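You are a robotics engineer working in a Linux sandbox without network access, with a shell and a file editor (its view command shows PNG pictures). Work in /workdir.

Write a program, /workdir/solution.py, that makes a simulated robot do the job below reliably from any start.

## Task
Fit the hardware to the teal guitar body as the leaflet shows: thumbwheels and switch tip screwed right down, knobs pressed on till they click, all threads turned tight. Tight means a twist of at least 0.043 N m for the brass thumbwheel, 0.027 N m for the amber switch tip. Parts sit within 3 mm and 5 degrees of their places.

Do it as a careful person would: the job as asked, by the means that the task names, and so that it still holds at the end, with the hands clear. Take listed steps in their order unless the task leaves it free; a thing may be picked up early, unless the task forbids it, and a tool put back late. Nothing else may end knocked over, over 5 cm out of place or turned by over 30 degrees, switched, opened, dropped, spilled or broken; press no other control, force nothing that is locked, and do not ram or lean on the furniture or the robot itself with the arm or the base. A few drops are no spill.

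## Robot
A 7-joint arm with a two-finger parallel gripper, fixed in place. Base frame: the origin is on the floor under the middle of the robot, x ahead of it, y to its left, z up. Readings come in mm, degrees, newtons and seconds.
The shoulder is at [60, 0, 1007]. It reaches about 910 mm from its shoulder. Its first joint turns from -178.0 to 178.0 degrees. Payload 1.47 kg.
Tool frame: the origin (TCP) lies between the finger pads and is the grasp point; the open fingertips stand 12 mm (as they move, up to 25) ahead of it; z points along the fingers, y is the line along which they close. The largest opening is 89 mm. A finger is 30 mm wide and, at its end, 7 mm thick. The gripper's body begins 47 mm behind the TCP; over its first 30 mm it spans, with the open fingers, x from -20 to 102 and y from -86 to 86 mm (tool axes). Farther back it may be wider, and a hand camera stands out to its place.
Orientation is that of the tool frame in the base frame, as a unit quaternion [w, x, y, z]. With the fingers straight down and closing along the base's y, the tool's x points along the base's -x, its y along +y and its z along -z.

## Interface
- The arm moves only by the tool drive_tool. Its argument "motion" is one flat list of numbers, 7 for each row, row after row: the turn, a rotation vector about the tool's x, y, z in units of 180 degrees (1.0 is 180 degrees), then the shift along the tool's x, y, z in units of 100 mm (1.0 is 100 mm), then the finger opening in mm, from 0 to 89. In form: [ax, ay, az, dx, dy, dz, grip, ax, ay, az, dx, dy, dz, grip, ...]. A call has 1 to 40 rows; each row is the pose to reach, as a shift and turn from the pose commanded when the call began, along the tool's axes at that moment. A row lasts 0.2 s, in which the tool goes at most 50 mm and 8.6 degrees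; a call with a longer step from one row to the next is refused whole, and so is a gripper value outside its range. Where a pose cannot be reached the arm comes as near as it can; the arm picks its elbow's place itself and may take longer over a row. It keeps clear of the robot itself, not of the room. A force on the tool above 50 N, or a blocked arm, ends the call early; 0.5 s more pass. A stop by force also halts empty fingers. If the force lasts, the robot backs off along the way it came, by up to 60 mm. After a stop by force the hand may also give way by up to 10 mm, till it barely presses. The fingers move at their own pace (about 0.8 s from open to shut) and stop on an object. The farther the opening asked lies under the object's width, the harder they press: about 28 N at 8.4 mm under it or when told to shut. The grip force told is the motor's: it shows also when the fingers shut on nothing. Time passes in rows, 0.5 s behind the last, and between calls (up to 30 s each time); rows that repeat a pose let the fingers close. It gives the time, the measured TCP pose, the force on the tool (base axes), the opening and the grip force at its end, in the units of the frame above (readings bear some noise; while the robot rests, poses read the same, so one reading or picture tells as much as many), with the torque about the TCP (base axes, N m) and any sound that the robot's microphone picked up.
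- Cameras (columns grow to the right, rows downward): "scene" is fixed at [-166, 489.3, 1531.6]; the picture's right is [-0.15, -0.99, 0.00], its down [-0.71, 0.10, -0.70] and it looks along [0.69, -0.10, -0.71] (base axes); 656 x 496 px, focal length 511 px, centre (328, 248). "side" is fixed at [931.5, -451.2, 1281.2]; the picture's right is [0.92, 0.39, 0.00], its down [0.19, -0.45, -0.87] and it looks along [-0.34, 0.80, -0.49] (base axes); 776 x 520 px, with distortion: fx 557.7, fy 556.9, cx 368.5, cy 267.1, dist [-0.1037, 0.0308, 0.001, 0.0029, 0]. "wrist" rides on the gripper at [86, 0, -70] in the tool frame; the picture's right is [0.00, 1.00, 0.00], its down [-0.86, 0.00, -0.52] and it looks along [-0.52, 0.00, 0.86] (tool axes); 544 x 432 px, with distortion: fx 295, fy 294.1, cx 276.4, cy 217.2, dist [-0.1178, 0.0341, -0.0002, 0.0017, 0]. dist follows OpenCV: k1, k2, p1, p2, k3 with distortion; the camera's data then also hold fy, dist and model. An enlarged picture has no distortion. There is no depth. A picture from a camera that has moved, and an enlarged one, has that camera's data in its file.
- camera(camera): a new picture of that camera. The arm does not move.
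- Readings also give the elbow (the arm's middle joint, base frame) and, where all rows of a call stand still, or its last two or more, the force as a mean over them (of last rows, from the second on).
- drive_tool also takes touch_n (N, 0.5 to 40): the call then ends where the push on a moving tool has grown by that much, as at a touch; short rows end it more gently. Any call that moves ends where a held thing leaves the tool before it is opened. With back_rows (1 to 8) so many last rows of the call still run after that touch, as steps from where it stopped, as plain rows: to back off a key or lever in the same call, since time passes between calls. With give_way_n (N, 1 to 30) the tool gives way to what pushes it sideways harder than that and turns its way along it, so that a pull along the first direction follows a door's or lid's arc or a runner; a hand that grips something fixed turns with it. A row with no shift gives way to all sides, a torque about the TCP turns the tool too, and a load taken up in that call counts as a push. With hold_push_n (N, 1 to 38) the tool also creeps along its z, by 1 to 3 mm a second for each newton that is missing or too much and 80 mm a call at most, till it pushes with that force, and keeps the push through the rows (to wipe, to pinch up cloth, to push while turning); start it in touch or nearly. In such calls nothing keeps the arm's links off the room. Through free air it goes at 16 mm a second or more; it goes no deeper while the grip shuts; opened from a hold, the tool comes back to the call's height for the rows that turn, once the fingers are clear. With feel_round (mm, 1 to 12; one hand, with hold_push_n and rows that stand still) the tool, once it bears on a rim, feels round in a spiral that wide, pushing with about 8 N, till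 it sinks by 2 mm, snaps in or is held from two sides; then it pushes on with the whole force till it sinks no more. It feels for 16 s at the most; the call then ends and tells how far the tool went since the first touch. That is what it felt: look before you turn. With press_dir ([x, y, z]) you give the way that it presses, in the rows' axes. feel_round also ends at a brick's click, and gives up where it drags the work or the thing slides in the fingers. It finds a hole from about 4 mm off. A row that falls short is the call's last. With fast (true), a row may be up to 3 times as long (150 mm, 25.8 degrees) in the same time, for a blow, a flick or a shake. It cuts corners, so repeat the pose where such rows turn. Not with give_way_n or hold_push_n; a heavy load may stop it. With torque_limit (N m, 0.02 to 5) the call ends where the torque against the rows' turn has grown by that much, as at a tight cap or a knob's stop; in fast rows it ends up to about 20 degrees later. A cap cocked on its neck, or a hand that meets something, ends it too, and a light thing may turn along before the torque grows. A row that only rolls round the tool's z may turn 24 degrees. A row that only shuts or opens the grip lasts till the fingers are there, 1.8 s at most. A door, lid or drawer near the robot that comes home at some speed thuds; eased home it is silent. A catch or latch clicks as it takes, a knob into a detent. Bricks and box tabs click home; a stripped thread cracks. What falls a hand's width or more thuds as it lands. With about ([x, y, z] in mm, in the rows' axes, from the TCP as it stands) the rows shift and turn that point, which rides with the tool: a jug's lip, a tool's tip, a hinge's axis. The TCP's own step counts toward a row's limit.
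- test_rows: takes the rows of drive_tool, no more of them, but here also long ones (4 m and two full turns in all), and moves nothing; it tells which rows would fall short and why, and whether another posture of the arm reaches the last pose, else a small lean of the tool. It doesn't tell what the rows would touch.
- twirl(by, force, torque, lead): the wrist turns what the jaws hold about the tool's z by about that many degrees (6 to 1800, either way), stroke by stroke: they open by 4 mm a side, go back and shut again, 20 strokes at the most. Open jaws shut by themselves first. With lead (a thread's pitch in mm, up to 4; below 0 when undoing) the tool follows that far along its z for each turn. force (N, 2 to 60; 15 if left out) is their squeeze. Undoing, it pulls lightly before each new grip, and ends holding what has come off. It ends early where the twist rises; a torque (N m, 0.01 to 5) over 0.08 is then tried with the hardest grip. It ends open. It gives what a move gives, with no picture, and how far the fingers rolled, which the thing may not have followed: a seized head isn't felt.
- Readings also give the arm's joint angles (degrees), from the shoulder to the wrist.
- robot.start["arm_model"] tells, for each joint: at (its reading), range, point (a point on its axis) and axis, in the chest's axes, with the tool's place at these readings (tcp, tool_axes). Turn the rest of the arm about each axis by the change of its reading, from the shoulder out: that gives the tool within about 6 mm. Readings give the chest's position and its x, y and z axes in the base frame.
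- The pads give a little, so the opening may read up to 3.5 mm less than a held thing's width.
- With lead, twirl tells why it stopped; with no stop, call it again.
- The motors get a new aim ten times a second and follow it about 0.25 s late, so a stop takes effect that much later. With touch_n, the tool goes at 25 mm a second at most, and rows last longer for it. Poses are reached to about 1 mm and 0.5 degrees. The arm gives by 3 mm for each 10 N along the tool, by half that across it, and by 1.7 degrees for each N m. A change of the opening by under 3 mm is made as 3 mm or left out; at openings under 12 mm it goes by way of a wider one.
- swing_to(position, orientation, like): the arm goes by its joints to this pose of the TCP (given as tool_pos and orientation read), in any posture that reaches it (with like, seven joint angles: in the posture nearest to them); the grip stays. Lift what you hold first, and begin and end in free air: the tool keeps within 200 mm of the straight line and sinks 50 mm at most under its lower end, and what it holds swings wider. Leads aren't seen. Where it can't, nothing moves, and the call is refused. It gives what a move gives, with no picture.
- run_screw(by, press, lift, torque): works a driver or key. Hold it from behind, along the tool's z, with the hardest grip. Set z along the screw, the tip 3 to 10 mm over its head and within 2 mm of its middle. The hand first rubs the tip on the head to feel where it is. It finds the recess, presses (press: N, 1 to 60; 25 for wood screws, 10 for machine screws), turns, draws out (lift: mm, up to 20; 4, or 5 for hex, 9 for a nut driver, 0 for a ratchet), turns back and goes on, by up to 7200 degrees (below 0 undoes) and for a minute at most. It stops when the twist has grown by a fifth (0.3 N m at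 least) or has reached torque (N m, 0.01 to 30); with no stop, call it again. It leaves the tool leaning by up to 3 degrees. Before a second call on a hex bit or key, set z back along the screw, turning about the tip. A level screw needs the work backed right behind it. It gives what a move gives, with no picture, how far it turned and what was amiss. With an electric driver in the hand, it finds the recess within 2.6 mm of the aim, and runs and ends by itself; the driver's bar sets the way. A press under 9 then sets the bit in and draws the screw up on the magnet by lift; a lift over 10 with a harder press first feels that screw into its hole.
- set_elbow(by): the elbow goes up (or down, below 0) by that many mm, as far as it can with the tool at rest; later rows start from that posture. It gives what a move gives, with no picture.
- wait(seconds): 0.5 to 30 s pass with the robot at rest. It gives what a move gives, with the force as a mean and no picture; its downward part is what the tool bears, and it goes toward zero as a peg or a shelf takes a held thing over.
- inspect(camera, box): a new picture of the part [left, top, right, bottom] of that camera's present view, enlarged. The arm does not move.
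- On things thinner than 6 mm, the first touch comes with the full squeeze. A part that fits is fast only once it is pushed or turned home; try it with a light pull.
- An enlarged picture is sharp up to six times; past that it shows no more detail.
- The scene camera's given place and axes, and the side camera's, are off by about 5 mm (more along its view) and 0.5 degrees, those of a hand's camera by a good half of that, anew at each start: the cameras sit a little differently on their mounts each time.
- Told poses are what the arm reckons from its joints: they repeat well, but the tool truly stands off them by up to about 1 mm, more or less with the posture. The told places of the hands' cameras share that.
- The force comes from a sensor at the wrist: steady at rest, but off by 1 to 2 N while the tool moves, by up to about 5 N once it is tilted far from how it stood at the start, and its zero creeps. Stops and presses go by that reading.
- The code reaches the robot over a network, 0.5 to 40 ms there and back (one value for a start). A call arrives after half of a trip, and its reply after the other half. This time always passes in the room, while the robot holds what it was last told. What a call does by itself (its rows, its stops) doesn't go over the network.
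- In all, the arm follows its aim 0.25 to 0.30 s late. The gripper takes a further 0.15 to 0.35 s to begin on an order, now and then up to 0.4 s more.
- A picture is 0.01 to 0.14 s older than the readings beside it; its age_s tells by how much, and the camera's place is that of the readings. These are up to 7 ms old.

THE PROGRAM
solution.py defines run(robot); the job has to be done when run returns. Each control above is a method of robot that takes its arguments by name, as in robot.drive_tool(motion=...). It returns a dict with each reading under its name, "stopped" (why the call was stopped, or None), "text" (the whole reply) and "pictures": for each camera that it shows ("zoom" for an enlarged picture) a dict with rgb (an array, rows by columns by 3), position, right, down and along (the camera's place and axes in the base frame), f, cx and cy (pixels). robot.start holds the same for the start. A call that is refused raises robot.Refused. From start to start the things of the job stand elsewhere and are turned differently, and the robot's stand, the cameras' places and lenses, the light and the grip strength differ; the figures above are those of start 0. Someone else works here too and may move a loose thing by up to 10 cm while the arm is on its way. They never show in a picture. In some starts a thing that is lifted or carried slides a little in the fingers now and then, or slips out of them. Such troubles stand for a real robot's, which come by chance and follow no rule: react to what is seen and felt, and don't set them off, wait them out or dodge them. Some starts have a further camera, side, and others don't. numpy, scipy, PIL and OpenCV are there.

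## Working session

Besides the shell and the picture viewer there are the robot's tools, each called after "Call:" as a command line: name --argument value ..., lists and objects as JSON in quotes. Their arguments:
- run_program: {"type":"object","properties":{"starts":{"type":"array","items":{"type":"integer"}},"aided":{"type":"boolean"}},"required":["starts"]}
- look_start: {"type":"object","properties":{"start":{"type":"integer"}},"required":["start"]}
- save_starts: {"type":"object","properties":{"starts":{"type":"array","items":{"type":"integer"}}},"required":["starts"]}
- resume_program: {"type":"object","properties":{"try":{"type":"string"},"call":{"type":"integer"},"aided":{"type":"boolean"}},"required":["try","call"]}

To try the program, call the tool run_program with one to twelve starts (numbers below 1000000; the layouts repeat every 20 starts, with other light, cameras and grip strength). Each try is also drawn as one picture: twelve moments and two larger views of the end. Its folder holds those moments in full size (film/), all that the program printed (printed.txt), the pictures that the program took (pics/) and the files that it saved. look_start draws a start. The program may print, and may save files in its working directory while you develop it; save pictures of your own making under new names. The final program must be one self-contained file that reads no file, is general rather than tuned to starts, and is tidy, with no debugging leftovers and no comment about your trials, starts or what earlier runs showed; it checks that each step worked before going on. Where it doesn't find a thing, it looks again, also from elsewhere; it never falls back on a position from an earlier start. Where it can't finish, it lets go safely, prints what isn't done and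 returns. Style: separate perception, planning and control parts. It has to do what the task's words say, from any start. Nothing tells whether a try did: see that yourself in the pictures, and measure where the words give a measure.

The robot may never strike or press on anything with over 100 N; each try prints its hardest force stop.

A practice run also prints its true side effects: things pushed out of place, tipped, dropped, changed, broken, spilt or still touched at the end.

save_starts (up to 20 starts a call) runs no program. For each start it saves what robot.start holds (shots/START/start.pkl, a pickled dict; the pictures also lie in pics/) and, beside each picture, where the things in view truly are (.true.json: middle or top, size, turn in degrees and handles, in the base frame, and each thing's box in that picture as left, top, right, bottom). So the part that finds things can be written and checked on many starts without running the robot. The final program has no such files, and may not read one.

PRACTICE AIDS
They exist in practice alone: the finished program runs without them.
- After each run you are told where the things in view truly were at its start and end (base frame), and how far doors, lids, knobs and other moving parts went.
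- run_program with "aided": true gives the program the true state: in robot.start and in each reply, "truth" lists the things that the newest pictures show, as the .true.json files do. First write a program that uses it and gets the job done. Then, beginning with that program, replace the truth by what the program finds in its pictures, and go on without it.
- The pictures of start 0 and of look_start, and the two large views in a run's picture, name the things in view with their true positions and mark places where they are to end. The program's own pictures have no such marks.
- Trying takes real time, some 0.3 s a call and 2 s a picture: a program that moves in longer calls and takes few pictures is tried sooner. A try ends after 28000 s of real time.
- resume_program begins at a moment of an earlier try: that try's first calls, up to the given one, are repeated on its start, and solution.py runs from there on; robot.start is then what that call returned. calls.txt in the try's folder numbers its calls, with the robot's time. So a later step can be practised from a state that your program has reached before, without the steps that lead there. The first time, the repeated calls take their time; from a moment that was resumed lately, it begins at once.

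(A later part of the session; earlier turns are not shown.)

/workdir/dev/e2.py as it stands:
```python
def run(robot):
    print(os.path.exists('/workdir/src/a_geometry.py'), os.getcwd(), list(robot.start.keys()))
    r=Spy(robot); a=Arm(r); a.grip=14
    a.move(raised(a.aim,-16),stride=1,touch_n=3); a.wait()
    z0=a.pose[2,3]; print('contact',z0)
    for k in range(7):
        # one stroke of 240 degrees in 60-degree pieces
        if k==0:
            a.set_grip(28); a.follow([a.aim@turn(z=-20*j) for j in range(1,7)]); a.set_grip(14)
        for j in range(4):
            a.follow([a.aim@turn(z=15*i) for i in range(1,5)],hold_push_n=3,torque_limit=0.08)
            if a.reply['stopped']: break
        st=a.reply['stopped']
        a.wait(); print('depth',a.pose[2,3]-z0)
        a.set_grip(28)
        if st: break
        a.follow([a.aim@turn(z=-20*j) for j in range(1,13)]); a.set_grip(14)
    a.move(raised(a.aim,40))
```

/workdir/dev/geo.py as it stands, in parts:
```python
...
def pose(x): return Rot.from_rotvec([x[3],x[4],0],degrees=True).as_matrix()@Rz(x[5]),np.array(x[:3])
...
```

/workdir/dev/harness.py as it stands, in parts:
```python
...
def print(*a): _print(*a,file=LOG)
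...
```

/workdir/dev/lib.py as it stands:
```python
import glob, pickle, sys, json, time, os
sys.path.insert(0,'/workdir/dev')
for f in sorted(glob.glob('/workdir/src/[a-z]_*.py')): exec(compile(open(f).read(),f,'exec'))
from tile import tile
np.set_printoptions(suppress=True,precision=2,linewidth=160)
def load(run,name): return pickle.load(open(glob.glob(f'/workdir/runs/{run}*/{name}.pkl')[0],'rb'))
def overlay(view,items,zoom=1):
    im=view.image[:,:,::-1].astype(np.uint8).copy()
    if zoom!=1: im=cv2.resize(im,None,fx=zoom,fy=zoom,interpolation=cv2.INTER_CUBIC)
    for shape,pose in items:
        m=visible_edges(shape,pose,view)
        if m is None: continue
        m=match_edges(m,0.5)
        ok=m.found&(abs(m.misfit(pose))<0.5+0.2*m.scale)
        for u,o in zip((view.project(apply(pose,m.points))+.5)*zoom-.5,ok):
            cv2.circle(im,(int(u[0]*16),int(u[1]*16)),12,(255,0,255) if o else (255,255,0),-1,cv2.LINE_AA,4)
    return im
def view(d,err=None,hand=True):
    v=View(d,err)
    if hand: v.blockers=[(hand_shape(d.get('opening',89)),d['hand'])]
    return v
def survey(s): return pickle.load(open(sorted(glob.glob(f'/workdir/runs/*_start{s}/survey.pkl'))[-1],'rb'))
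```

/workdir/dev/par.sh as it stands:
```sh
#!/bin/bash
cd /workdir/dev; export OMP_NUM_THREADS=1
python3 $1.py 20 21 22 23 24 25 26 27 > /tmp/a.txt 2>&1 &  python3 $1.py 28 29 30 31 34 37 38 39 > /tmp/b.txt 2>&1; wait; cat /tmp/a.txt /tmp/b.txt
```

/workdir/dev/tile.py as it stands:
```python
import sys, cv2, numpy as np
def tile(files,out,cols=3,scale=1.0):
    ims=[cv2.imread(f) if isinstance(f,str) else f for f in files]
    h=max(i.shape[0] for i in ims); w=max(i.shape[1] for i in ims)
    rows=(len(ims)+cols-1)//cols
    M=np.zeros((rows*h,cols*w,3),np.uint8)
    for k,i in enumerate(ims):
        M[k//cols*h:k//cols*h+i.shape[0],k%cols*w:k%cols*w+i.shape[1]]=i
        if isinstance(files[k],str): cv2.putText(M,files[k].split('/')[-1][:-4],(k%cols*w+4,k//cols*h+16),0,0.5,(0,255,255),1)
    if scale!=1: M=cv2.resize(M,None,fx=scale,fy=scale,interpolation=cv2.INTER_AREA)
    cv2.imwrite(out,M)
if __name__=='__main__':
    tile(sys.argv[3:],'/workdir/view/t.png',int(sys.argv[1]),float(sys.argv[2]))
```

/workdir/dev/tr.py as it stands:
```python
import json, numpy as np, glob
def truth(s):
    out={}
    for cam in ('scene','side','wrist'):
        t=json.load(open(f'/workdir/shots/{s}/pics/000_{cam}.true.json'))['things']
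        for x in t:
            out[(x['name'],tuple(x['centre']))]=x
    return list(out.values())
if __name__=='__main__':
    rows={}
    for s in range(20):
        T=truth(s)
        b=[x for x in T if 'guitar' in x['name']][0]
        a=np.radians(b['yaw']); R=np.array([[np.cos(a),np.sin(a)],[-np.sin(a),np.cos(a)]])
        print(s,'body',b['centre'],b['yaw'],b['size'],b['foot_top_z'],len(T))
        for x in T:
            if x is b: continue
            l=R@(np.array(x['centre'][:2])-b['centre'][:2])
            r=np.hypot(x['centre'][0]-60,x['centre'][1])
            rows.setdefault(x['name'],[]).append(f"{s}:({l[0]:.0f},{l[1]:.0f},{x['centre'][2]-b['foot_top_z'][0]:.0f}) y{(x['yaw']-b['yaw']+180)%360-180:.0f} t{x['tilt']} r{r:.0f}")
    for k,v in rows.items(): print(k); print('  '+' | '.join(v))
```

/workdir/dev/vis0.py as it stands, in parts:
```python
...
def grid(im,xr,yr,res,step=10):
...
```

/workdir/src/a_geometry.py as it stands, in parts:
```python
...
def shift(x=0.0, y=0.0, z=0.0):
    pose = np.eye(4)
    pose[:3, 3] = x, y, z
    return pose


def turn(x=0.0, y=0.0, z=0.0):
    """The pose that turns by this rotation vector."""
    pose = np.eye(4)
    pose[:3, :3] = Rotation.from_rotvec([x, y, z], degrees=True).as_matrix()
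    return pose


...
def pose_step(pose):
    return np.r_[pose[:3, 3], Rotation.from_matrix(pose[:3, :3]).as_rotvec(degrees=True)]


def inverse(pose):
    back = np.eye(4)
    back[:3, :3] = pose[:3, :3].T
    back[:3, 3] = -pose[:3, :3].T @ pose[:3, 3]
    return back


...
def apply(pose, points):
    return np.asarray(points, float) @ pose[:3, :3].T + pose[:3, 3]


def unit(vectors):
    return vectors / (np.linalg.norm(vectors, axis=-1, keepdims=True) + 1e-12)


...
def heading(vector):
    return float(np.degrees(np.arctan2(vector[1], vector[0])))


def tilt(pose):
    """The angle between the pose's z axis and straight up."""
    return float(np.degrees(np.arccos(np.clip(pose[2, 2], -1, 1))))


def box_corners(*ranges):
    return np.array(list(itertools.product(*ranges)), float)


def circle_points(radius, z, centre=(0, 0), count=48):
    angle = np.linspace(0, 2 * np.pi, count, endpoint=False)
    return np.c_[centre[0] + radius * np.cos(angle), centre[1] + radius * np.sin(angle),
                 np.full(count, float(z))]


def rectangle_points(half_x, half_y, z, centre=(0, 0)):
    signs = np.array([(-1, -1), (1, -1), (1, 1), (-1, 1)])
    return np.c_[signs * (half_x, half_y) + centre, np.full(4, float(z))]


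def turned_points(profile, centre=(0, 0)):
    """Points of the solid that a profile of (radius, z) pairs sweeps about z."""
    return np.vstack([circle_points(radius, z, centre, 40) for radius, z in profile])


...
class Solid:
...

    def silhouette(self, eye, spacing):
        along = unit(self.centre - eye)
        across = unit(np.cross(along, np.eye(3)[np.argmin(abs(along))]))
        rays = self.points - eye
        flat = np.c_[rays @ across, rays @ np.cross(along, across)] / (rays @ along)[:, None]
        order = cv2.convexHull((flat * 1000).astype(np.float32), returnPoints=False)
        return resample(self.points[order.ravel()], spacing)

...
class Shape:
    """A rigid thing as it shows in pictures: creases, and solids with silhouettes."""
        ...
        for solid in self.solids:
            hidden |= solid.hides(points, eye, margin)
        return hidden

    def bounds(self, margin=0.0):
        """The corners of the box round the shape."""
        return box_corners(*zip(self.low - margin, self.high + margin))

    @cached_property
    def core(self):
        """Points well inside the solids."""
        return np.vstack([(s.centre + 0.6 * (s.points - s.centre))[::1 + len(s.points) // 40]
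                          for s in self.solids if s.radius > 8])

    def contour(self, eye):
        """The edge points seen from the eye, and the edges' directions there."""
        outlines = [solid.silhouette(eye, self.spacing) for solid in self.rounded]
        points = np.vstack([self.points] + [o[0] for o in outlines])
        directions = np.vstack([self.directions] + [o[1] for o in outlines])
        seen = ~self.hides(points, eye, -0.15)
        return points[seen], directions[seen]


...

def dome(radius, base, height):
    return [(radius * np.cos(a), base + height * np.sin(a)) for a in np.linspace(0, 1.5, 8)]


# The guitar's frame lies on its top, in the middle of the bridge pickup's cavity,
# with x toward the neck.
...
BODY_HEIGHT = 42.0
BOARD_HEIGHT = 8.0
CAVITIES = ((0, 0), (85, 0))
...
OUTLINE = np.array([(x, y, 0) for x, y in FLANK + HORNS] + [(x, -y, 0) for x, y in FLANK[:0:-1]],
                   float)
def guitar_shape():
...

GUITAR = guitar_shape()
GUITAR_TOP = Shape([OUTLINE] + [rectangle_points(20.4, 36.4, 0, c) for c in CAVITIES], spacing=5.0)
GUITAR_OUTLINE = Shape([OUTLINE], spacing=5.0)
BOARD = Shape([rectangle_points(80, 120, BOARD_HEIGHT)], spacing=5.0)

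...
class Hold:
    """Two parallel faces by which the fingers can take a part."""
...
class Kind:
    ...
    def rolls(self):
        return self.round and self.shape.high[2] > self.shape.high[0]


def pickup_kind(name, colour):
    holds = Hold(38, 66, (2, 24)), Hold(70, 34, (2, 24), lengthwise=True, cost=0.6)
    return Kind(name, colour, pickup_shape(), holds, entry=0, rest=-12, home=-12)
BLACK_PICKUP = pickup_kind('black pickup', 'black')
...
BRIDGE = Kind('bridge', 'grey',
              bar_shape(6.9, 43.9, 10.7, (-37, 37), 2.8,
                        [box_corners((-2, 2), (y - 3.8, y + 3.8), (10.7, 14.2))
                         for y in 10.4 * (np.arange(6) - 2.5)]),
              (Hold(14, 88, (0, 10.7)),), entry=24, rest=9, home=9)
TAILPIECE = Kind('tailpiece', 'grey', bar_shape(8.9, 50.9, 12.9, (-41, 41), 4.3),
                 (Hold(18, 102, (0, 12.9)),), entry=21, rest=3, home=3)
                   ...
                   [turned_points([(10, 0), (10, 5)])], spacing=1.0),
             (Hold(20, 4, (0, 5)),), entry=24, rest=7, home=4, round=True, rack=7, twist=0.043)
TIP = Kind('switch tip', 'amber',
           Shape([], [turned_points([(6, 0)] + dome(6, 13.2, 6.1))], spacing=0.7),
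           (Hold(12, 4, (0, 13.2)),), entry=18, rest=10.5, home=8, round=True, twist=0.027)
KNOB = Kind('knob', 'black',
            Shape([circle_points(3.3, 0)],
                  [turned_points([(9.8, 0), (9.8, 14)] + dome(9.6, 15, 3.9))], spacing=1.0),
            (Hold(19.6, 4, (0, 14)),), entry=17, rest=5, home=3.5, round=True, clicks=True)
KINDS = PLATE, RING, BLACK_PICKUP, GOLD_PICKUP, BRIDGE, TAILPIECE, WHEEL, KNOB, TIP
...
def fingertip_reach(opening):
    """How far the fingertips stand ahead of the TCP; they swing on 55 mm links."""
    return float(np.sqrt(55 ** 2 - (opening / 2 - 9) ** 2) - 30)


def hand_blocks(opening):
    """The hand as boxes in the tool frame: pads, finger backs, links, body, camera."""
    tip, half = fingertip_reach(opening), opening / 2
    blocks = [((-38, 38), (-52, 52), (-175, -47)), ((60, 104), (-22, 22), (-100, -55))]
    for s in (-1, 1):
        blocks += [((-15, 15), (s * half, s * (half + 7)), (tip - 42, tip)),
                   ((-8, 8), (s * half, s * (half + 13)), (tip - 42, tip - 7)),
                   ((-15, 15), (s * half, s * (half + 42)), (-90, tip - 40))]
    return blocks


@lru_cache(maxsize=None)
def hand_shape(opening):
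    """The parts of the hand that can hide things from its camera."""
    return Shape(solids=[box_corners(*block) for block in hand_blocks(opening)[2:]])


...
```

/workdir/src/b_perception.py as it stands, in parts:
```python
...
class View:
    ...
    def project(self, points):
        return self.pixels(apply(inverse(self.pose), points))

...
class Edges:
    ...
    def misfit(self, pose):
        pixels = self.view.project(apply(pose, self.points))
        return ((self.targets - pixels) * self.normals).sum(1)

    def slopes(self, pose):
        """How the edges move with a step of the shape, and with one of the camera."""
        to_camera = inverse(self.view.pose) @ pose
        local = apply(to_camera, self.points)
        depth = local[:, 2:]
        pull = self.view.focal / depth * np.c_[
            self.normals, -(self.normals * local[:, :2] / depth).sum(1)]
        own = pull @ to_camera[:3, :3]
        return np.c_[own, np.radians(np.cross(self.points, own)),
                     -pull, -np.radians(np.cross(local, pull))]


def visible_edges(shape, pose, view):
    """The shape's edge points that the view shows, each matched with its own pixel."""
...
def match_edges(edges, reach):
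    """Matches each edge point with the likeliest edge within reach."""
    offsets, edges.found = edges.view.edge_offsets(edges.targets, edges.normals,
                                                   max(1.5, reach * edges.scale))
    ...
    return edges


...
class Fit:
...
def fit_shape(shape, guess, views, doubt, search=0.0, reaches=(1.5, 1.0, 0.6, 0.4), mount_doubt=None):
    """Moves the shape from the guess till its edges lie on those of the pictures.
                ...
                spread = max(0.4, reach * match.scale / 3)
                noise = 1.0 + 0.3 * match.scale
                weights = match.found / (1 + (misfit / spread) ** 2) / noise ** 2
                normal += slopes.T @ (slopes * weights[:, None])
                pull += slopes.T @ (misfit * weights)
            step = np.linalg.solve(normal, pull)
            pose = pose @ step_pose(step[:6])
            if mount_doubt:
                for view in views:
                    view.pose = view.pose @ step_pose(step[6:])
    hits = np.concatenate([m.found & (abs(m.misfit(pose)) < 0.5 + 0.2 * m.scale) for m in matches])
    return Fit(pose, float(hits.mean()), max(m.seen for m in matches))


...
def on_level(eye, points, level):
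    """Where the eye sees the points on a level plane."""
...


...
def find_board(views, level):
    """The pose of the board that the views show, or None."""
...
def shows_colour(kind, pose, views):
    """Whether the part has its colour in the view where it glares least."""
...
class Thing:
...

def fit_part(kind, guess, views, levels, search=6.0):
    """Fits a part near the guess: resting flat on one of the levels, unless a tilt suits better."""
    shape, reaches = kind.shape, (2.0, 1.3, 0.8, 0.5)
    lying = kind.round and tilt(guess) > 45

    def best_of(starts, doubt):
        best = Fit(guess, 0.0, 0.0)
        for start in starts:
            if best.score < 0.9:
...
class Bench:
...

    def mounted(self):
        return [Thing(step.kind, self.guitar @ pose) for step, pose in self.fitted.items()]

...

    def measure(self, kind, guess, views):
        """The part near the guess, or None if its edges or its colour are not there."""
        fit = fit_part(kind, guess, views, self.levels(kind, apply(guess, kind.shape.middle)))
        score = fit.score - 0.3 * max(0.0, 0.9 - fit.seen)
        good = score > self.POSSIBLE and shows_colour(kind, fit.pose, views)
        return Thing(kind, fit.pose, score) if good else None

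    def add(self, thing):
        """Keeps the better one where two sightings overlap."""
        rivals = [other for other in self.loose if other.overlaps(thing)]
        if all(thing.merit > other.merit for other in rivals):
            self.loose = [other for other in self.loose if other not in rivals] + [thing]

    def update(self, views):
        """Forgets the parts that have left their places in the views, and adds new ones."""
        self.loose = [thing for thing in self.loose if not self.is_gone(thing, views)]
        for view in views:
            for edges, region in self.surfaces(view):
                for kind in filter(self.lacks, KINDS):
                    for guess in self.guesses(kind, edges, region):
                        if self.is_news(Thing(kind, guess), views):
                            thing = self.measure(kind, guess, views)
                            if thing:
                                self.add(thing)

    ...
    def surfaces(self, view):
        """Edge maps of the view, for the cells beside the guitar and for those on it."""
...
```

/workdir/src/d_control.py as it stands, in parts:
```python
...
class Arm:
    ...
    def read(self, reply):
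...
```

View /workdir/view/t.png

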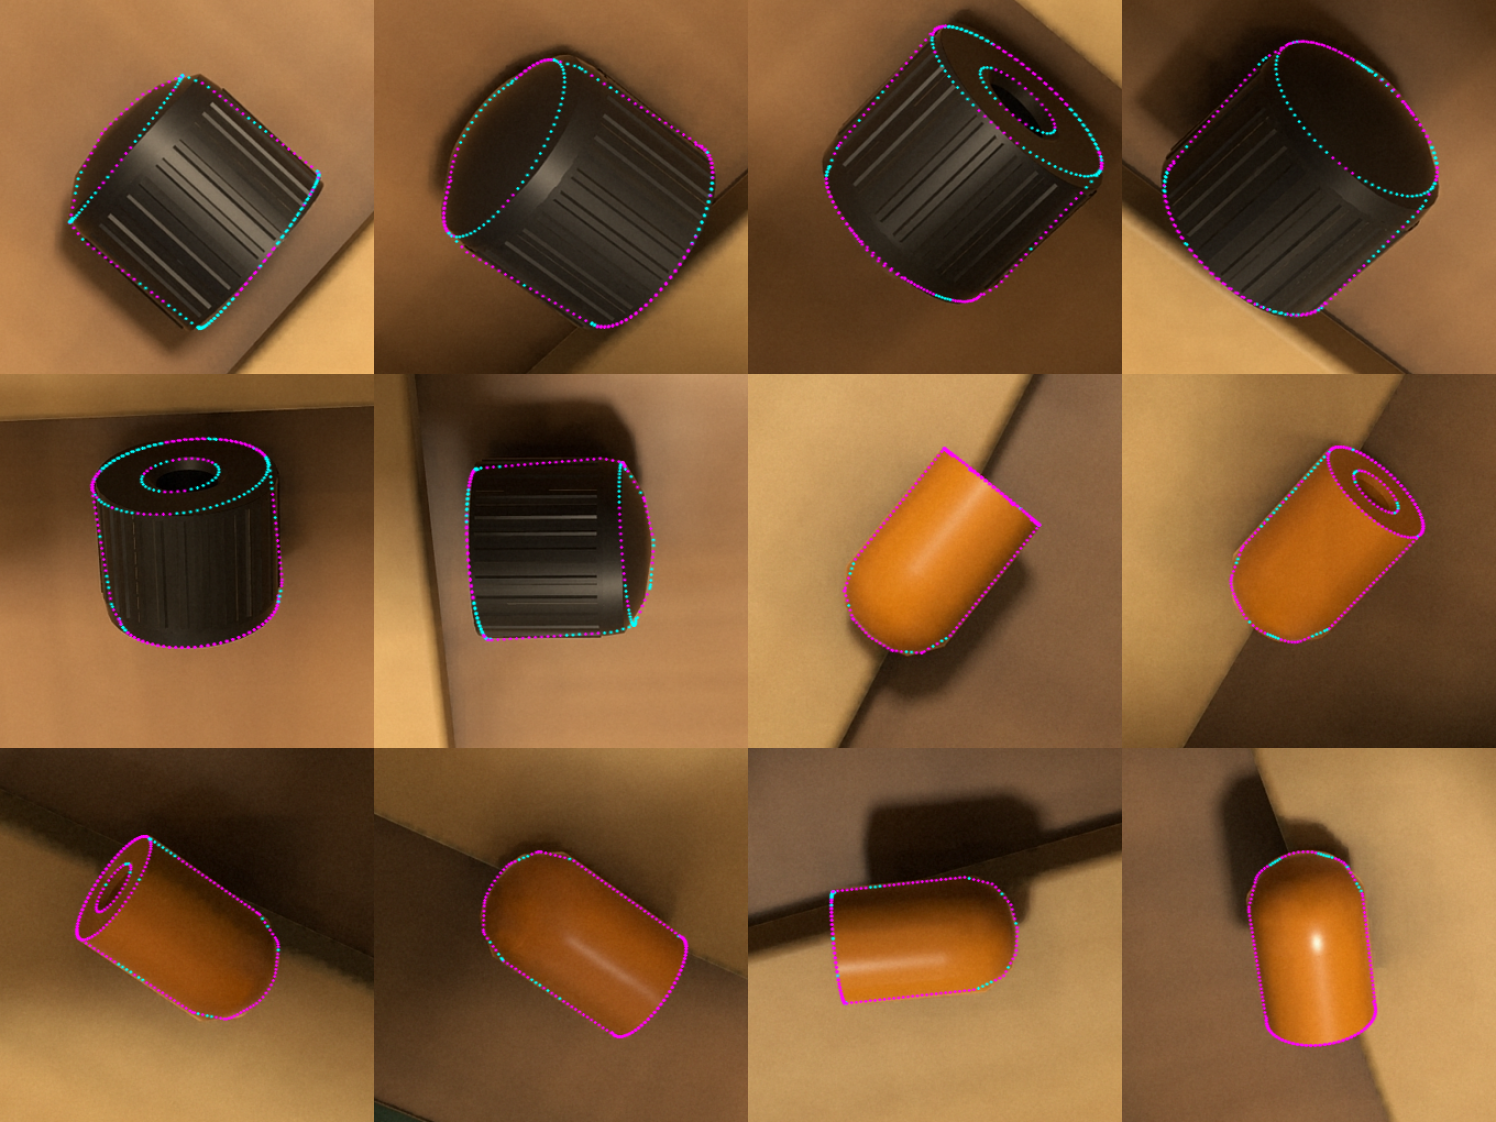

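```bash
cd /workdir/dev && cat > t19.py <<'E'
from lib import *
def knob(p):
    r,rr,zr,z1,r2,z2,r3,z3,z4=p
    return Shape([],[turned_points([(r,0),(rr,1),(rr,zr),(r,z1),(r2,z2),(r3,z3),(0.1,z4)])],spacing=.7)
def tip(p):
    r,z1,r2,z2,r3,z3,z4,h=p
    return Shape([circle_points(h,0)],[turned_points([(r,0),(r,z1),(r2,z2),(r3,z3),(0.1,z4)])],spacing=.5)
for s,mk,p,lev in ((38,knob,[9.6,9.9,13,14,9,16.2,5,18.2,19],740),(39,tip,[6,14,4.9,17,2.6,18.6,19,2.8],748)):
    d=pickle.load(open(sorted(glob.glob(f'/workdir/runs/*_start{s}/close.pkl'))[-1],'rb')); V=[view(v,d['error']) for v in d['lying']]; sh=mk(p); p=np.array(p,float)
    g=shift(*d['lying_t']['centre'])
    best=max((fit_shape(sh,g@turn(z=y)@turn(x=90)@shift(z=-9.5),V,(2,2,2,3,10,.01),search=3) for y in ((210,225,240) if s==38 else range(0,360,30))),key=lambda f:f.score)
    print(best.score,best.pose[:3,2]); P=[best.pose]*6
    if s==38:
        U=[view(v,d['error']) for v in d['knob']]; V+=U; P+=[fit_shape(sh,shift(*d['knob_t']['centre'][:2],748),U,(2,2,.3,.1,.1,.01),search=3).pose]*3
    def cost(p):
        sh=mk(p); c=[]
        for v,q in zip(V,P):
            f=fit_shape(sh,q,[v],(.3,.3,.3,.3,.3,.01),reaches=(.8,.5)); m=match_edges(visible_edges(sh,f.pose,v),.6); e=m.misfit(f.pose)/m.scale
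            c.append(np.mean(np.where(m.found,np.minimum(abs(e),.4),.4)))
        return np.mean(c)
    c0=cost(p)
    for step in (.4,.2,.2,.1):
        for i in range(len(p)):
            for sg in (1,-1):
                q=p.copy(); q[i]+=sg*step; c=cost(q)
                if c<c0-2e-4: p,c0=q,c; break
        print(p,round(c0,3),flush=True)
    sh=mk(p); print([round(fit_shape(sh,q,[v],(.5,.5,.5,.5,.5,.01)).score,2) for v,q in zip(V,P)])
    for flip in (0,180):
        q=best.pose@shift(z=9.5)@turn(y=flip)@shift(z=-9.5)
        print('flip',flip,[round(fit_shape(sh,q,[v],(2,.3,2,1,5,.01),search=2).score,2) for v in V[:6]],[round(fit_shape(sh,q,[V[0],v],(2,.3,2,1,5,.01),search=2).score,2) for v in V[1:6]])
E
time python3 t19.py
```

```text
0.78125 [-0.71  0.7   0.04]
[10.   9.9 13.  14.   9.  16.2  5.4 18.2 19. ] 0.108
[10.   9.9 13.  14.   9.  16.2  5.6 18.2 19. ] 0.105
[10.   9.9 13.  13.8  9.  16.2  5.8 18.2 19. ] 0.104
[ 9.9 10.  12.9 13.9  9.1 16.2  5.9 18.2 19.1] 0.093
[0.95, 0.97, 0.85, 0.96, 0.97, 0.94, 0.64, 0.9, 0.98]
flip 0 [0.97, 0.97, 0.87, 0.93, 0.98, 0.96] [0.94, 0.9, 0.92, 0.94, 0.93]
flip 180 [0.5, 0.76, 0.4, 0.43, 0.36, 0.53] [0.56, 0.4, 0.41, 0.39, 0.5]
0.8607456140350878 [-0.81 -0.58 -0.03]
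[ 6.  14.4  4.9 17.   3.  18.6 19.   2.8] 0.127
[ 6.2 14.6  4.9 17.   3.  18.4 19.   3. ] 0.085
[ 6.2 14.8  4.9 17.   3.2 18.4 19.   2.8] 0.08
[ 6.2 14.9  4.8 17.   3.1 18.4 19.   2.9] 0.076
[0.96, 0.95, 0.97, 1.0, 0.92, 0.99]
flip 0 [0.97, 0.96, 0.96, 1.0, 0.9, 0.99] [0.95, 0.95, 0.98, 0.91, 0.98]
flip 180 [0.52, 0.65, 0.59, 0.58, 0.55, 0.47] [0.5, 0.51, 0.53, 0.55, 0.49]
real	0m14.054s
user	0m14.091s
sys	0m0.102s
```

```bash
cd /workdir && cat runs/0{06,07,08,09,10,11,12}*/{printed,log}.txt 2>/dev/null | grep -o "\['.*" | sed 's/[0-9.-]\+/N/g' | sort | uniq -c | sort -rn | head -20 | cut -c1-420; python3 - <<'E'
import pickle
d=pickle.load(open('/workdir/shots/0/start.pkl','rb')); print(list(d.keys())); import numpy as np; np.set_printoptions(suppress=True); print(np.array(d['arm_model']['point']).round(),d['arm_model']['range'],d['arm_model']['tcp'])
print([pickle.load(open(f'/workdir/shots/{s}/start.pkl','rb'))['chest position'] for s in range(8)])
E
```

```text
     10 ['mean force: [N, N, N]', "joints allow a turn about the tool's z of: [N, N]"] 
      5 ['out of reach, approached as far as the arm can: row N (row N: joint N at its end (N is at the shoulder); short by N mm and N degrees)'] 
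      3 ['mean force: [N, N, N]'] 
      2 ['stopped in row N: the torque grew by the amount asked; the commanded pose is now the measured one'] stopped in row N: the torque grew by the amount asked; the commanded pose is now the measured one
      2 ['mean force: [N, N, N]', 'fingers rolled: N', 'strokes: N'] 
      1 ['stopped', 'text', 'time', 'tool_pos', 'orientation', 'force', 'mean force', 'ft_torque', 'gripper_width', 'finger_force', 'joint angles', 'elbow', 'chest position', 'chest axes', 'truth', 'pictures', 'arm_model']
      1 ['stopped in row N: the held thing left the tool; the commanded pose is now the measured one'] stopped in row N: the held thing left the tool; the commanded pose is now the measured one
      1 ['mean force: [N, N, N]', 'fingers rolled: N', 'strokes: N', 'stopped: the grip shut on nothing'] the grip shut on nothing
      1 ['heard: snap'] 
['stopped', 'text', 'time', 'tool_pos', 'orientation', 'force', 'ft_torque', 'gripper_width', 'finger_force', 'joint angles', 'elbow', 'chest position', 'chest axes', 'pictures', 'arm_model']
[[ 60.   0.   0.]
 [ 60.   0.   0.]
 [ 11. -77. 278.]
 [ 59. -61. 291.]
 [382.  72. 253.]
 [382.  72. 253.]
 [451. 104. 156.]] [[-175.0, 175.0], [-116.0, 118.0], [-175.0, 175.0], [-3.0, 181.0], [-175.0, 175.0], [-95.0, 178.0], [-175.0, 175.0]] [450.6, 104.7, 6.1]
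[[-0.1, 0.0, 1007.0], [-0.0, -0.1, 1007.3], [0.1, -0.1, 1007.0], [0.0, -0.1, 1006.9], [-0.0, 0.0, 1006.9], [-0.3, 0.0, 1006.9], [-0.1, 0.1, 1007.0], [-0.0, 0.1, 1006.9]]
```

```bash
cd /workdir && python3 - <<'E'
p='src/a_geometry.py'; s=open(p).read()
s=s.replace('''           Shape([], [turned_points([(6, 0)] + dome(6, 13.2, 6.1))], spacing=0.7),
           (Hold(12, 4, (0, 13.2)),)''','''           Shape([circle_points(2.9, 0)],
                 [turned_points([(6.2, 0), (6.2, 14.9), (4.8, 17), (3.1, 18.4), (0.1, 19)])], spacing=0.7),
           (Hold(12.4, 2, (0, 14)),)''')
s=s.replace('''            Shape([circle_points(3.3, 0)],
                  [turned_points([(9.8, 0), (9.8, 14)] + dome(9.6, 15, 3.9))], spacing=1.0),
            (Hold(19.6, 4, (0, 14)),)''','''            Shape([], [turned_points([(9.9, 0), (10, 13), (9.1, 16.2), (5.9, 18.2), (0.1, 19.1)])],
                  spacing=1.0),
            (Hold(19.8, 2, (0, 14)),)''')
s=s.replace("(Hold(20, 4, (0, 5)),)","(Hold(20, 2, (0, 5)),)")
a=s.index('def dome('); b=s.index("# The guitar's frame")
s=s[:a]+s[b:]
s=s.replace('''def hand_blocks(opening):
    """The hand as boxes in the tool frame: pads, finger backs, links, body, camera."""
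    tip, half = fingertip_reach(opening), opening / 2
    blocks = [((-38, 38), (-52, 52), (-175, -47)), ((60, 104), (-22, 22), (-100, -55))]
    for s in (-1, 1):
        blocks += [((-15, 15), (s * half, s * (half + 7)), (tip - 42, tip)),
                   ((-8, 8), (s * half, s * (half + 13)), (tip - 42, tip - 7)),
                   ((-15, 15), (s * half, s * (half + 42)), (-90, tip - 40))]
    return blocks


@lru_cache(maxsize=None)
def hand_shape(opening):
    """The parts of the hand that can hide things from its camera."""
    return Shape(solids=[box_corners(*block) for block in hand_blocks(opening)[2:]])
''','''HAND_BODY = [((-38, 38), (-52, 52), (-300, -47)), ((60, 104), (-22, 22), (-100, -55))]


def finger_blocks(opening):
    """The fingers as boxes in the tool frame: pads, backs and links."""
    tip, half = fingertip_reach(opening), opening / 2
    return [block for s in (-1, 1) for block in (
        ((-15, 15), (s * half, s * (half + 7)), (tip - 42, tip)),
        ((-8, 8), (s * half, s * (half + 13)), (tip - 42, tip - 7)),
        ((-15, 15), (s * half, s * (half + 42)), (-90, tip - 40)))]


@lru_cache(maxsize=None)
def fingers_shape(opening):
    return Shape(solids=[box_corners(*block) for block in finger_blocks(opening)])


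def surface_points(ranges, spacing):
    axes = [np.linspace(a, b, int(abs(b - a) / spacing) + 2) for a, b in ranges]
    points = box_corners(*axes)
    return points[np.any([np.isin(points[:, k], ranges[k]) for k in range(3)], axis=0)]


@lru_cache(maxsize=None)
def hand_points(opening):
    """Points all over the hand, closest together at the fingertips."""
    blocks = zip(finger_blocks(opening) + HAND_BODY, (4, 4, 12) * 2 + (20, 12))
    return np.vstack([surface_points(block, spacing) for block, spacing in blocks])
''')
s=s.replace('''GUITAR = guitar_shape()''','''LEAFLET_ZONE = box_corners((-170, 280), (215, 400), (0, 240))
GUITAR = guitar_shape()''')
s=s.replace('''    @cached_property
    def core(self):''','''    @cached_property
    def underside(self):
        """Points spread over the lowest faces of the solids."""
        grids = [[np.linspace(a, b, int((b - a) / 3) + 2) for a, b in zip(s.points.min(0), s.points.max(0))]
                 for s in self.solids if s.points[:, 2].min() < 1]
        points = np.vstack([box_corners(xs, ys, (0,)) for xs, ys, _ in grids])
        return points[np.any([s.contains(points + (0, 0, 2)) for s in self.solids], axis=0)]

    @cached_property
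    def core(self):''')
s=s.replace('''    def silhouette(self, eye, spacing):''','''    def contains(self, points):
        return (points @ self.planes[:, :3].T + self.planes[:, 3]).max(1) < 0.1

    def silhouette(self, eye, spacing):''')
s+='''

class Relief:
    """How high things stand on the table, on a millimetre grid."""
    CORNER, SIZE = np.array([-500, -1000]), (2000, 1700)

    def __init__(self, table):
        self.heights = np.full(self.SIZE, table, np.float32)
        self.grown = {0: self.heights}

    def paint(self, outline, height):
        cv2.fillPoly(self.heights, [np.int32(np.round(outline[:, :2] - self.CORNER))], float(height))

    def add(self, solids):
        """Stands convex things on it, each given by its points."""
        for points in sorted(solids, key=lambda points: points[:, 2].max()):
            self.paint(cv2.convexHull(np.float32(points[:, :2]))[:, 0], points[:, 2].max())

    def under(self, points, margin=0):
        """The greatest height within the margin of each point."""
        if margin not in self.grown:
            disc = cv2.getStructuringElement(cv2.MORPH_ELLIPSE, (2 * margin + 1,) * 2)
            self.grown[margin] = cv2.dilate(self.heights, disc)
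        columns, rows = np.int32(np.round(points[:, :2] - self.CORNER)).T
        return self.grown[margin][rows.clip(0, self.SIZE[0] - 1), columns.clip(0, self.SIZE[1] - 1)]

    def clearance(self, points, margin):
        return float((points[:, 2] - self.under(points, margin)).min())
'''
open(p,'w').write(s)

p='src/b_perception.py'; s=open(p).read()
s=s.replace('''    hits = np.concatenate([m.found & (abs(m.misfit(pose)) < 0.5 + 0.2 * m.scale) for m in matches])
    return Fit(pose, float(hits.mean()), max(m.seen for m in matches))''','''    score = np.average([m.score(pose) for m in matches], weights=[m.seen for m in matches])
    return Fit(pose, float(score), max(m.seen for m in matches))''')
s=s.replace('''    def slopes(self, pose):''','''    def score(self, pose):
        """The share of the points that lie on an edge; those of rarer directions count more."""
        bins = np.int32(np.arctan2(*self.normals.T) % np.pi / np.pi * 5.99)
        hits = self.found & (abs(self.misfit(pose)) < 0.5 + 0.2 * self.scale)
        return np.average(hits, weights=(np.bincount(bins)[bins] + len(bins) / 10) ** -0.7)

    def slopes(self, pose):''')
a=s.index('def fit_part('); b=s.index('    def mounted(self):')
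s=s[:a]+'''def supporting_planes(points, relief, spots):
    """For each spot, the plane (normal and offset) in which the points would rest over it."""
    support = np.c_[points[:, :2], relief.under(points)]
    planes = ConvexHull(np.vstack([support, support.mean(0) - (0, 0, 200)]), qhull_options='QJ').equations
    planes = planes[planes[:, 2] > 0.5]
    heights = -(spots[:, :2] @ planes[:, :2].T + planes[:, 3]) / planes[:, 2]
    return planes[heights.argmin(1)]


def settled_poses(kind, guess, relief, eye):
    """The poses in which the part could rest on the relief, and look as at the guess from the eye."""
    shape, seen = kind.shape, apply(guess, kind.shape.middle)
    lying = kind.round and tilt(guess) > 45
    stance = shift(z=shape.high[0]) @ turn(x=90) if lying else np.eye(4)
    centre = apply(stance, shape.middle)
    base = circle_points(1.5, 0, centre, 8) if lying else shape.underside
    poses = []
    for spot in ((0, 0, 0), (6, 0, 0), (-6, 0, 0), (0, 6, 0), (0, -6, 0)):
        frame = shift(*seen) @ turn(z=heading(guess[:3, 0])) @ shift(*-centre)
        for _ in range(3):
            points = apply(frame @ shift(*spot) if kind.round else frame, base)
            plane = supporting_planes(points, relief, apply(frame, [centre * (1, 1, 0) + spot]))[0]
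            if kind.rolls:
                plane = np.array([0, 0, 1, -np.median(relief.under(points))])
            normal, ray = plane[:3], seen - eye
            middle = eye + ray * (centre[2] - plane[3] - normal @ eye) / (normal @ ray)
            side = unit(np.cross(normal, guess[:3, 0]))
            frame = shift(*middle)
            frame[:3, :3] = np.c_[np.cross(side, normal), side, normal]
            frame = frame @ shift(*-centre)
        if all(abs(pose_step(inverse(pose) @ frame @ stance)).max() > 2.5 for pose in poses):
            poses.append(frame @ stance)
    return poses


def fit_part(kind, guess, views, relief, rack):
    """Fits a part near the guess, in each way in which it could rest there."""
    shape, eye = kind.shape, views[-1].eye
    lying = kind.round and tilt(guess) > 45
    if lying:
        pivot = shift(*apply(guess, shape.middle))
        guesses = [pivot @ turn(z=yaw) @ inverse(pivot) @ guess for yaw in range(0, 360, 30)]
    else:
        guesses = [guess @ shift(y=slide) for slide in ((0,) if kind.round else (0, -10, 10))]
    starts = [pose for guess in guesses for pose in settled_poses(kind, guess, relief, eye)]
    if rack:
        middle = on_level(eye, apply(guess, shape.middle), rack + shape.middle[2])
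        starts.insert(0, shift(*middle[:2], rack) @ turn(z=heading(guess[:3, 0])))
    best = Fit(guess, 0.0, 0.0)
    for start in starts:
        spin = 0.01 if kind.round else 4
        doubt = ((4, 0.3, 4, 1.5, 12, spin) if lying else
                 (4, 4, 0.2, 0.05, 0.05, spin) if tilt(start) < 1 else (4, 4, 1.5, 3, 3, spin))
        fit = fit_shape(shape, start, views, doubt, 6.0, (2.0, 1.3, 0.8, 0.5))
        if fit.score > best.score + 0.02:
            best = fit
        if best.score > 0.9 and not lying:
            break
    return best


SCAN_HEIGHT = 12.0


class Bench:
    """What is known of the guitar, the boards and the parts."""
    SURE, POSSIBLE = 0.66, 0.5

    def __init__(self, guitar):
        self.guitar = guitar
        self.leaflet = apply(guitar, LEAFLET_ZONE)
        self.boards = []
        self.loose = []
        self.fitted = {}            # for each step, its part's pose in the guitar's frame
        self.refuted = []           # sightings that a closer look did not bear out

    @property
    def table(self):
        return self.guitar[2, 3] - BODY_HEIGHT

    def relief(self, loose=()):
        """The boards, the guitar with all that is fitted to it, and these loose parts."""
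        relief = Relief(self.table)
        relief.add([apply(board, BOARD.points) for board in self.boards] + [self.leaflet])
        relief.paint(apply(self.guitar, OUTLINE), self.guitar[2, 3])
        for cavity in CAVITIES:
            relief.paint(apply(self.guitar, rectangle_points(19, 35, 0, cavity)),
                         self.guitar[2, 3] + BLACK_PICKUP.home)
        posts = [apply(self.guitar, solid.points) for solid in GUITAR.solids if solid.centre[2] > 0]
        relief.add(posts + [apply(thing.pose, solid.points) for thing in self.mounted() + list(loose)
                            for solid in thing.kind.shape.solids])
        return relief

'''+s[b:]
a=s.index('    def measure(self'); b=s.index('    def add(self, thing)')
s=s[:a]+'''    def measure(self, kind, guess, views, relief):
        """The part near the guess, or None if its edges or its colour are not there."""
        racked = kind.rack and guess[2, 3] < self.guitar[2, 3] - 10
        fit = fit_part(kind, guess, views, relief, racked and self.table + BOARD_HEIGHT + kind.rack)
        score = fit.score - 0.3 * max(0.0, 0.9 - fit.seen)
        good = score > self.POSSIBLE and shows_colour(kind, fit.pose, views)
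        return Thing(kind, fit.pose, score) if good else None

'''+s[b:]
s=s.replace('''        for view in views:
            for edges, region in self.surfaces(view):''','''        relief = self.relief()
        for view in views if any(map(self.lacks, KINDS)) else ():
            for edges, region in self.surfaces(view):''')
s=s.replace("thing = self.measure(kind, guess, views)","thing = self.measure(kind, guess, views, relief)")
open(p,'w').write(s)
p='src/a_geometry.py'; s=open(p).read()
s=s.replace("GUITAR_OUTLINE = Shape([OUTLINE], spacing=5.0)\n","")
open(p,'w').write(s)
E
sed -i 's/hand_shape/fingers_shape/' dev/lib.py src/d_control.py; dev/par.sh t14
```

```text
Traceback (most recent call last):
  File "/workdir/dev/t14.py", line 17, in <module>
    for k in (0,2): b.update(V[k:k+2])
                    ~~~~~~~~^^^^^^^^^^
  File "/workdir/src/b_perception.py", line 502, in update
    thing = self.measure(kind, guess, views, relief)
  File "/workdir/src/b_perception.py", line 482, in measure
    fit = fit_part(kind, guess, views, relief, racked and self.table + BOARD_HEIGHT + kind.rack)
  File "/workdir/src/b_perception.py", line 418, in fit_part
    starts = [pose for guess in guesses for pose in settled_poses(kind, guess, relief, eye)]
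                                                    ~~~~~~~~~~~~~^^^^^^^^^^^^^^^^^^^^^^^^^^
  File "/workdir/src/b_perception.py", line 395, in settled_poses
    plane = supporting_planes(points, relief, apply(frame, [centre * (1, 1, 0) + spot]))[0]
            ~~~~~~~~~~~~~~~~~^^^^^^^^^^^^^^^^^^^^^^^^^^^^^^^^^^^^^^^^^^^^^^^^^^^^^^^^^^^
  File "/workdir/src/b_perception.py", line 380, in supporting_planes
    return planes[heights.argmin(1)]
                  ~~~~~~~~~~~~~~^^^
ValueError: attempt to get argmin of an empty sequence
Traceback (most recent call last):
  File "/workdir/dev/t14.py", line 17, in <module>
    for k in (0,2): b.update(V[k:k+2])
                    ~~~~~~~~^^^^^^^^^^
  File "/workdir/src/b_perception.py", line 502, in update
    thing = self.measure(kind, guess, views, relief)
  File "/workdir/src/b_perception.py", line 482, in measure
    fit = fit_part(kind, guess, views, relief, racked and self.table + BOARD_HEIGHT + kind.rack)
  File "/workdir/src/b_perception.py", line 418, in fit_part
    starts = [pose for guess in guesses for pose in settled_poses(kind, guess, relief, eye)]
                                                    ~~~~~~~~~~~~~^^^^^^^^^^^^^^^^^^^^^^^^^^
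  File "/workdir/src/b_perception.py", line 395, in settled_poses
    plane = supporting_planes(points, relief, apply(frame, [centre * (1, 1, 0) + spot]))[0]
            ~~~~~~~~~~~~~~~~~^^^^^^^^^^^^^^^^^^^^^^^^^^^^^^^^^^^^^^^^^^^^^^^^^^^^^^^^^^^
  File "/workdir/src/b_perception.py", line 380, in supporting_planes
    return planes[heights.argmin(1)]
                  ~~~~~~~~~~~~~~^^^
ValueError: attempt to get argmin of an empty sequence
```

```bash
cd /workdir && python3 - <<'E'
p='src/b_perception.py'; s=open(p).read()
a=s.index('def supporting_planes'); b=s.index('def fit_part(')
s=s[:a]+'''def supporting_plane(points, relief, spot):
    """The plane (normal and offset) in which the points rest on the relief, weighed down at the spot."""
    support = np.c_[points[:, :2], relief.under(points)]
    planes = np.array([[0, 0, 1, -support[:, 2].max()]])
    if np.ptp(support[:, 2]) > 0:
        hull = ConvexHull(np.vstack([support, support.mean(0) - (0, 0, 200)])).equations
        planes = np.vstack([planes, hull[hull[:, 2] > 0.5]])
    return planes[((planes[:, :2] @ spot[:2] + planes[:, 3]) / planes[:, 2]).argmax()]


def settled_poses(kind, guess, relief, eye):
    """The poses in which the part could rest on the relief, and look as at the guess from the eye."""
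    shape, seen = kind.shape, apply(guess, kind.shape.middle)
    stance = shift(z=shape.high[0]) @ turn(x=90) if kind.is_lying(guess) else np.eye(4)
    centre, ray, poses = apply(stance, shape.middle), seen - eye, []
    for lean in ((0, 0, 0), (6, 0, 0), (-6, 0, 0), (0, 6, 0), (0, -6, 0)):
        frame = shift(*seen) @ turn(z=heading(guess[:3, 0])) @ shift(*-centre)
        for _ in range(3):
            spot = apply(frame, centre * (1, 1, 0) + lean)
            points = spot[None] if kind.round else apply(frame, shape.underside)
            plane = supporting_plane(points, relief, spot)
            normal = plane[:3]
            side = unit(np.cross(normal, guess[:3, 0]))
            frame = shift(*eye + ray * (centre[2] - plane[3] - normal @ eye) / (normal @ ray))
            frame[:3, :3] = np.c_[np.cross(side, normal), side, normal]
            frame = frame @ shift(*-centre)
        if all(abs(pose_step(inverse(pose) @ frame @ stance)).max() > 2.5 for pose in poses):
            poses.append(frame @ stance)
    return poses


'''+s[b:]
s=s.replace("    lying = kind.round and tilt(guess) > 45\n    if lying:","    lying = kind.is_lying(guess)\n    if lying:")
open(p,'w').write(s)
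p='src/a_geometry.py'; s=open(p).read()
s=s.replace('''        return self.round and self.shape.high[2] > self.shape.high[0]
''','''        return self.round and self.shape.high[2] > self.shape.high[0]

    def is_lying(self, pose):
        return self.rolls and tilt(pose) > 45
''')
a=s.index("        grids = [[np.linspace"); b=s.index("    @cached_property\n    def core")
s=s[:a]+'''        points = box_corners(*[np.linspace(-half, half, int(half) + 1) for half in self.high[:2] - 0.1], (2,))
        return points[np.any([solid.contains(points) for solid in self.solids], axis=0)] * (1, 1, 0)

'''+s[b:]
s=s.replace("Points spread over the lowest faces of the solids.","Points spread over the face on which the shape stands.")
open(p,'w').write(s)
E
dev/par.sh t14
```

```text
20 15s ['gold pickup 0.67 e[-0.8 -0.5 -0.3] t0/0', 'bridge 0.69 e[-0.  -0.1 -0.6] t0/0']
21 14s ['FALSE switch tip 0.60 [ 307. -346.  746.]', 'bridge 0.64 e[-0.2  0.1 -0.7] t0/0', 'tailpiece 0.69 e[-0.1 -0.  -0.5] t0/0', 'switch tip 0.68 e[-0.6 -0.6 -0.6] t90/90']
22 14s ['tailpiece 0.71 e[-0.5  0.3 -0.1] t0/0', 'switch tip 0.67 e[-0.9 -1.1 -0.5] t90/90']
23 15s ['bridge 0.64 e[-0.1 -0.9 -1.1] t0/0']
24 12s ['bridge 0.67 e[ 0.2  0.5 -0.9] t0/0', 'tailpiece 0.64 e[ 0.4 -0.1 -0.9] t0/0', 'switch tip 0.72 e[-0.  -0.4 -0.8] t0/0']
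25 15s ['pickup ring 0.64 e[ 2.1 -1.4 -1.4] t9/0']
26 14s ['bridge 0.67 e[-0.5  0.2 -0.3] t0/0']
27 17s ['bridge 0.64 e[-0.3 -0.3 -0.8] t0/0']
28 17s ['gold pickup 0.72 e[ 0.   0.3 -0.1] t0/0', 'bridge 0.63 e[ 0.3  0.5 -0.4] t0/0', 'switch tip 0.72 e[ 0.1  0.2 -0.3] t89/90']
29 10s ['bridge 0.71 e[ 0.9 -0.3 -0.3] t0/0']
30 17s ['black pickup 0.77 e[-1.5  1.9 -1.3] t19/21', 'bridge 0.64 e[-0.6  0.5 -1.1] t0/0']
31 11s ['tailpiece 0.61 e[-0.2 -0.5 -0.2] t0/0', 'switch tip 0.62 e[-0.7 -1.  -0.2] t0/0']
34 12s ['tailpiece 0.68 e[-0.8  0.4 -0.2] t0/0']
37 10s ['bridge 0.70 e[ 0.5 -0.6 -0.4] t0/0', 'knob 0.63 e[ 0.5  0.1 -0.3] t91/87', 'control plate 0.69 e[0.1 0.3 0.4] t0/0']
38 13s ['gold pickup 0.72 e[-0.3  0.1 -0.9] t0/0', 'bridge 0.71 e[-0.3 -0.5 -1.4] t0/0', 'knob 0.53 e[-0.  -0.3 -0.4] t90/0', 'MISSED black dome knob']
39 16s ['bridge 0.71 e[-1.2  0.4 -0.2] t0/0', 'MISSED black tailpiece']
```

```bash
cd /workdir/dev && cat > t20.py <<'E'
from lib import *
from tr import truth
ims=[]
for s,name,K in ((39,'tail',TAILPIECE),(31,'tail',TAILPIECE),(28,'six',BRIDGE)):
    d=survey(s); t=[x for x in truth(s%20) if name in x['name']][0]; b=Bench(d['G'])
    V=[view(d['survey'][k],d['error']) for k in (2,3)]; b.boards=[find_board(V,b.table)]
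    g=shift(*t['centre'][:2],748)@turn(z=t['yaw'])
    f=fit_part(K,g,V,b.relief(),0); print(f.score,f.seen,pose_step(inverse(g)@f.pose),shows_colour(K,f.pose,V))
    for v in V:
        u=v.project(np.array(t['centre'],float)); Z=4.5
        im=cv2.copyMakeBorder(overlay(v,[(K.shape,f.pose)],Z),110,110,380,380,0); u=(u*Z).astype(int).clip(0); ims.append(im[u[1]:u[1]+220,u[0]:u[0]+760])
tile(ims,'/workdir/view/t.png',2,1)
E
python3 t20.py
```

```text
0.738090848724523 1.0 [ 0.41  1.05 -0.48  0.   -0.   -0.4 ] True
0.6061578908124382 1.0 [-0.42 -0.27 -0.68  0.    0.   -0.21] True
0.6288545991216482 1.0 [ 0.59  0.13 -0.48  0.   -0.    0.25] True
```

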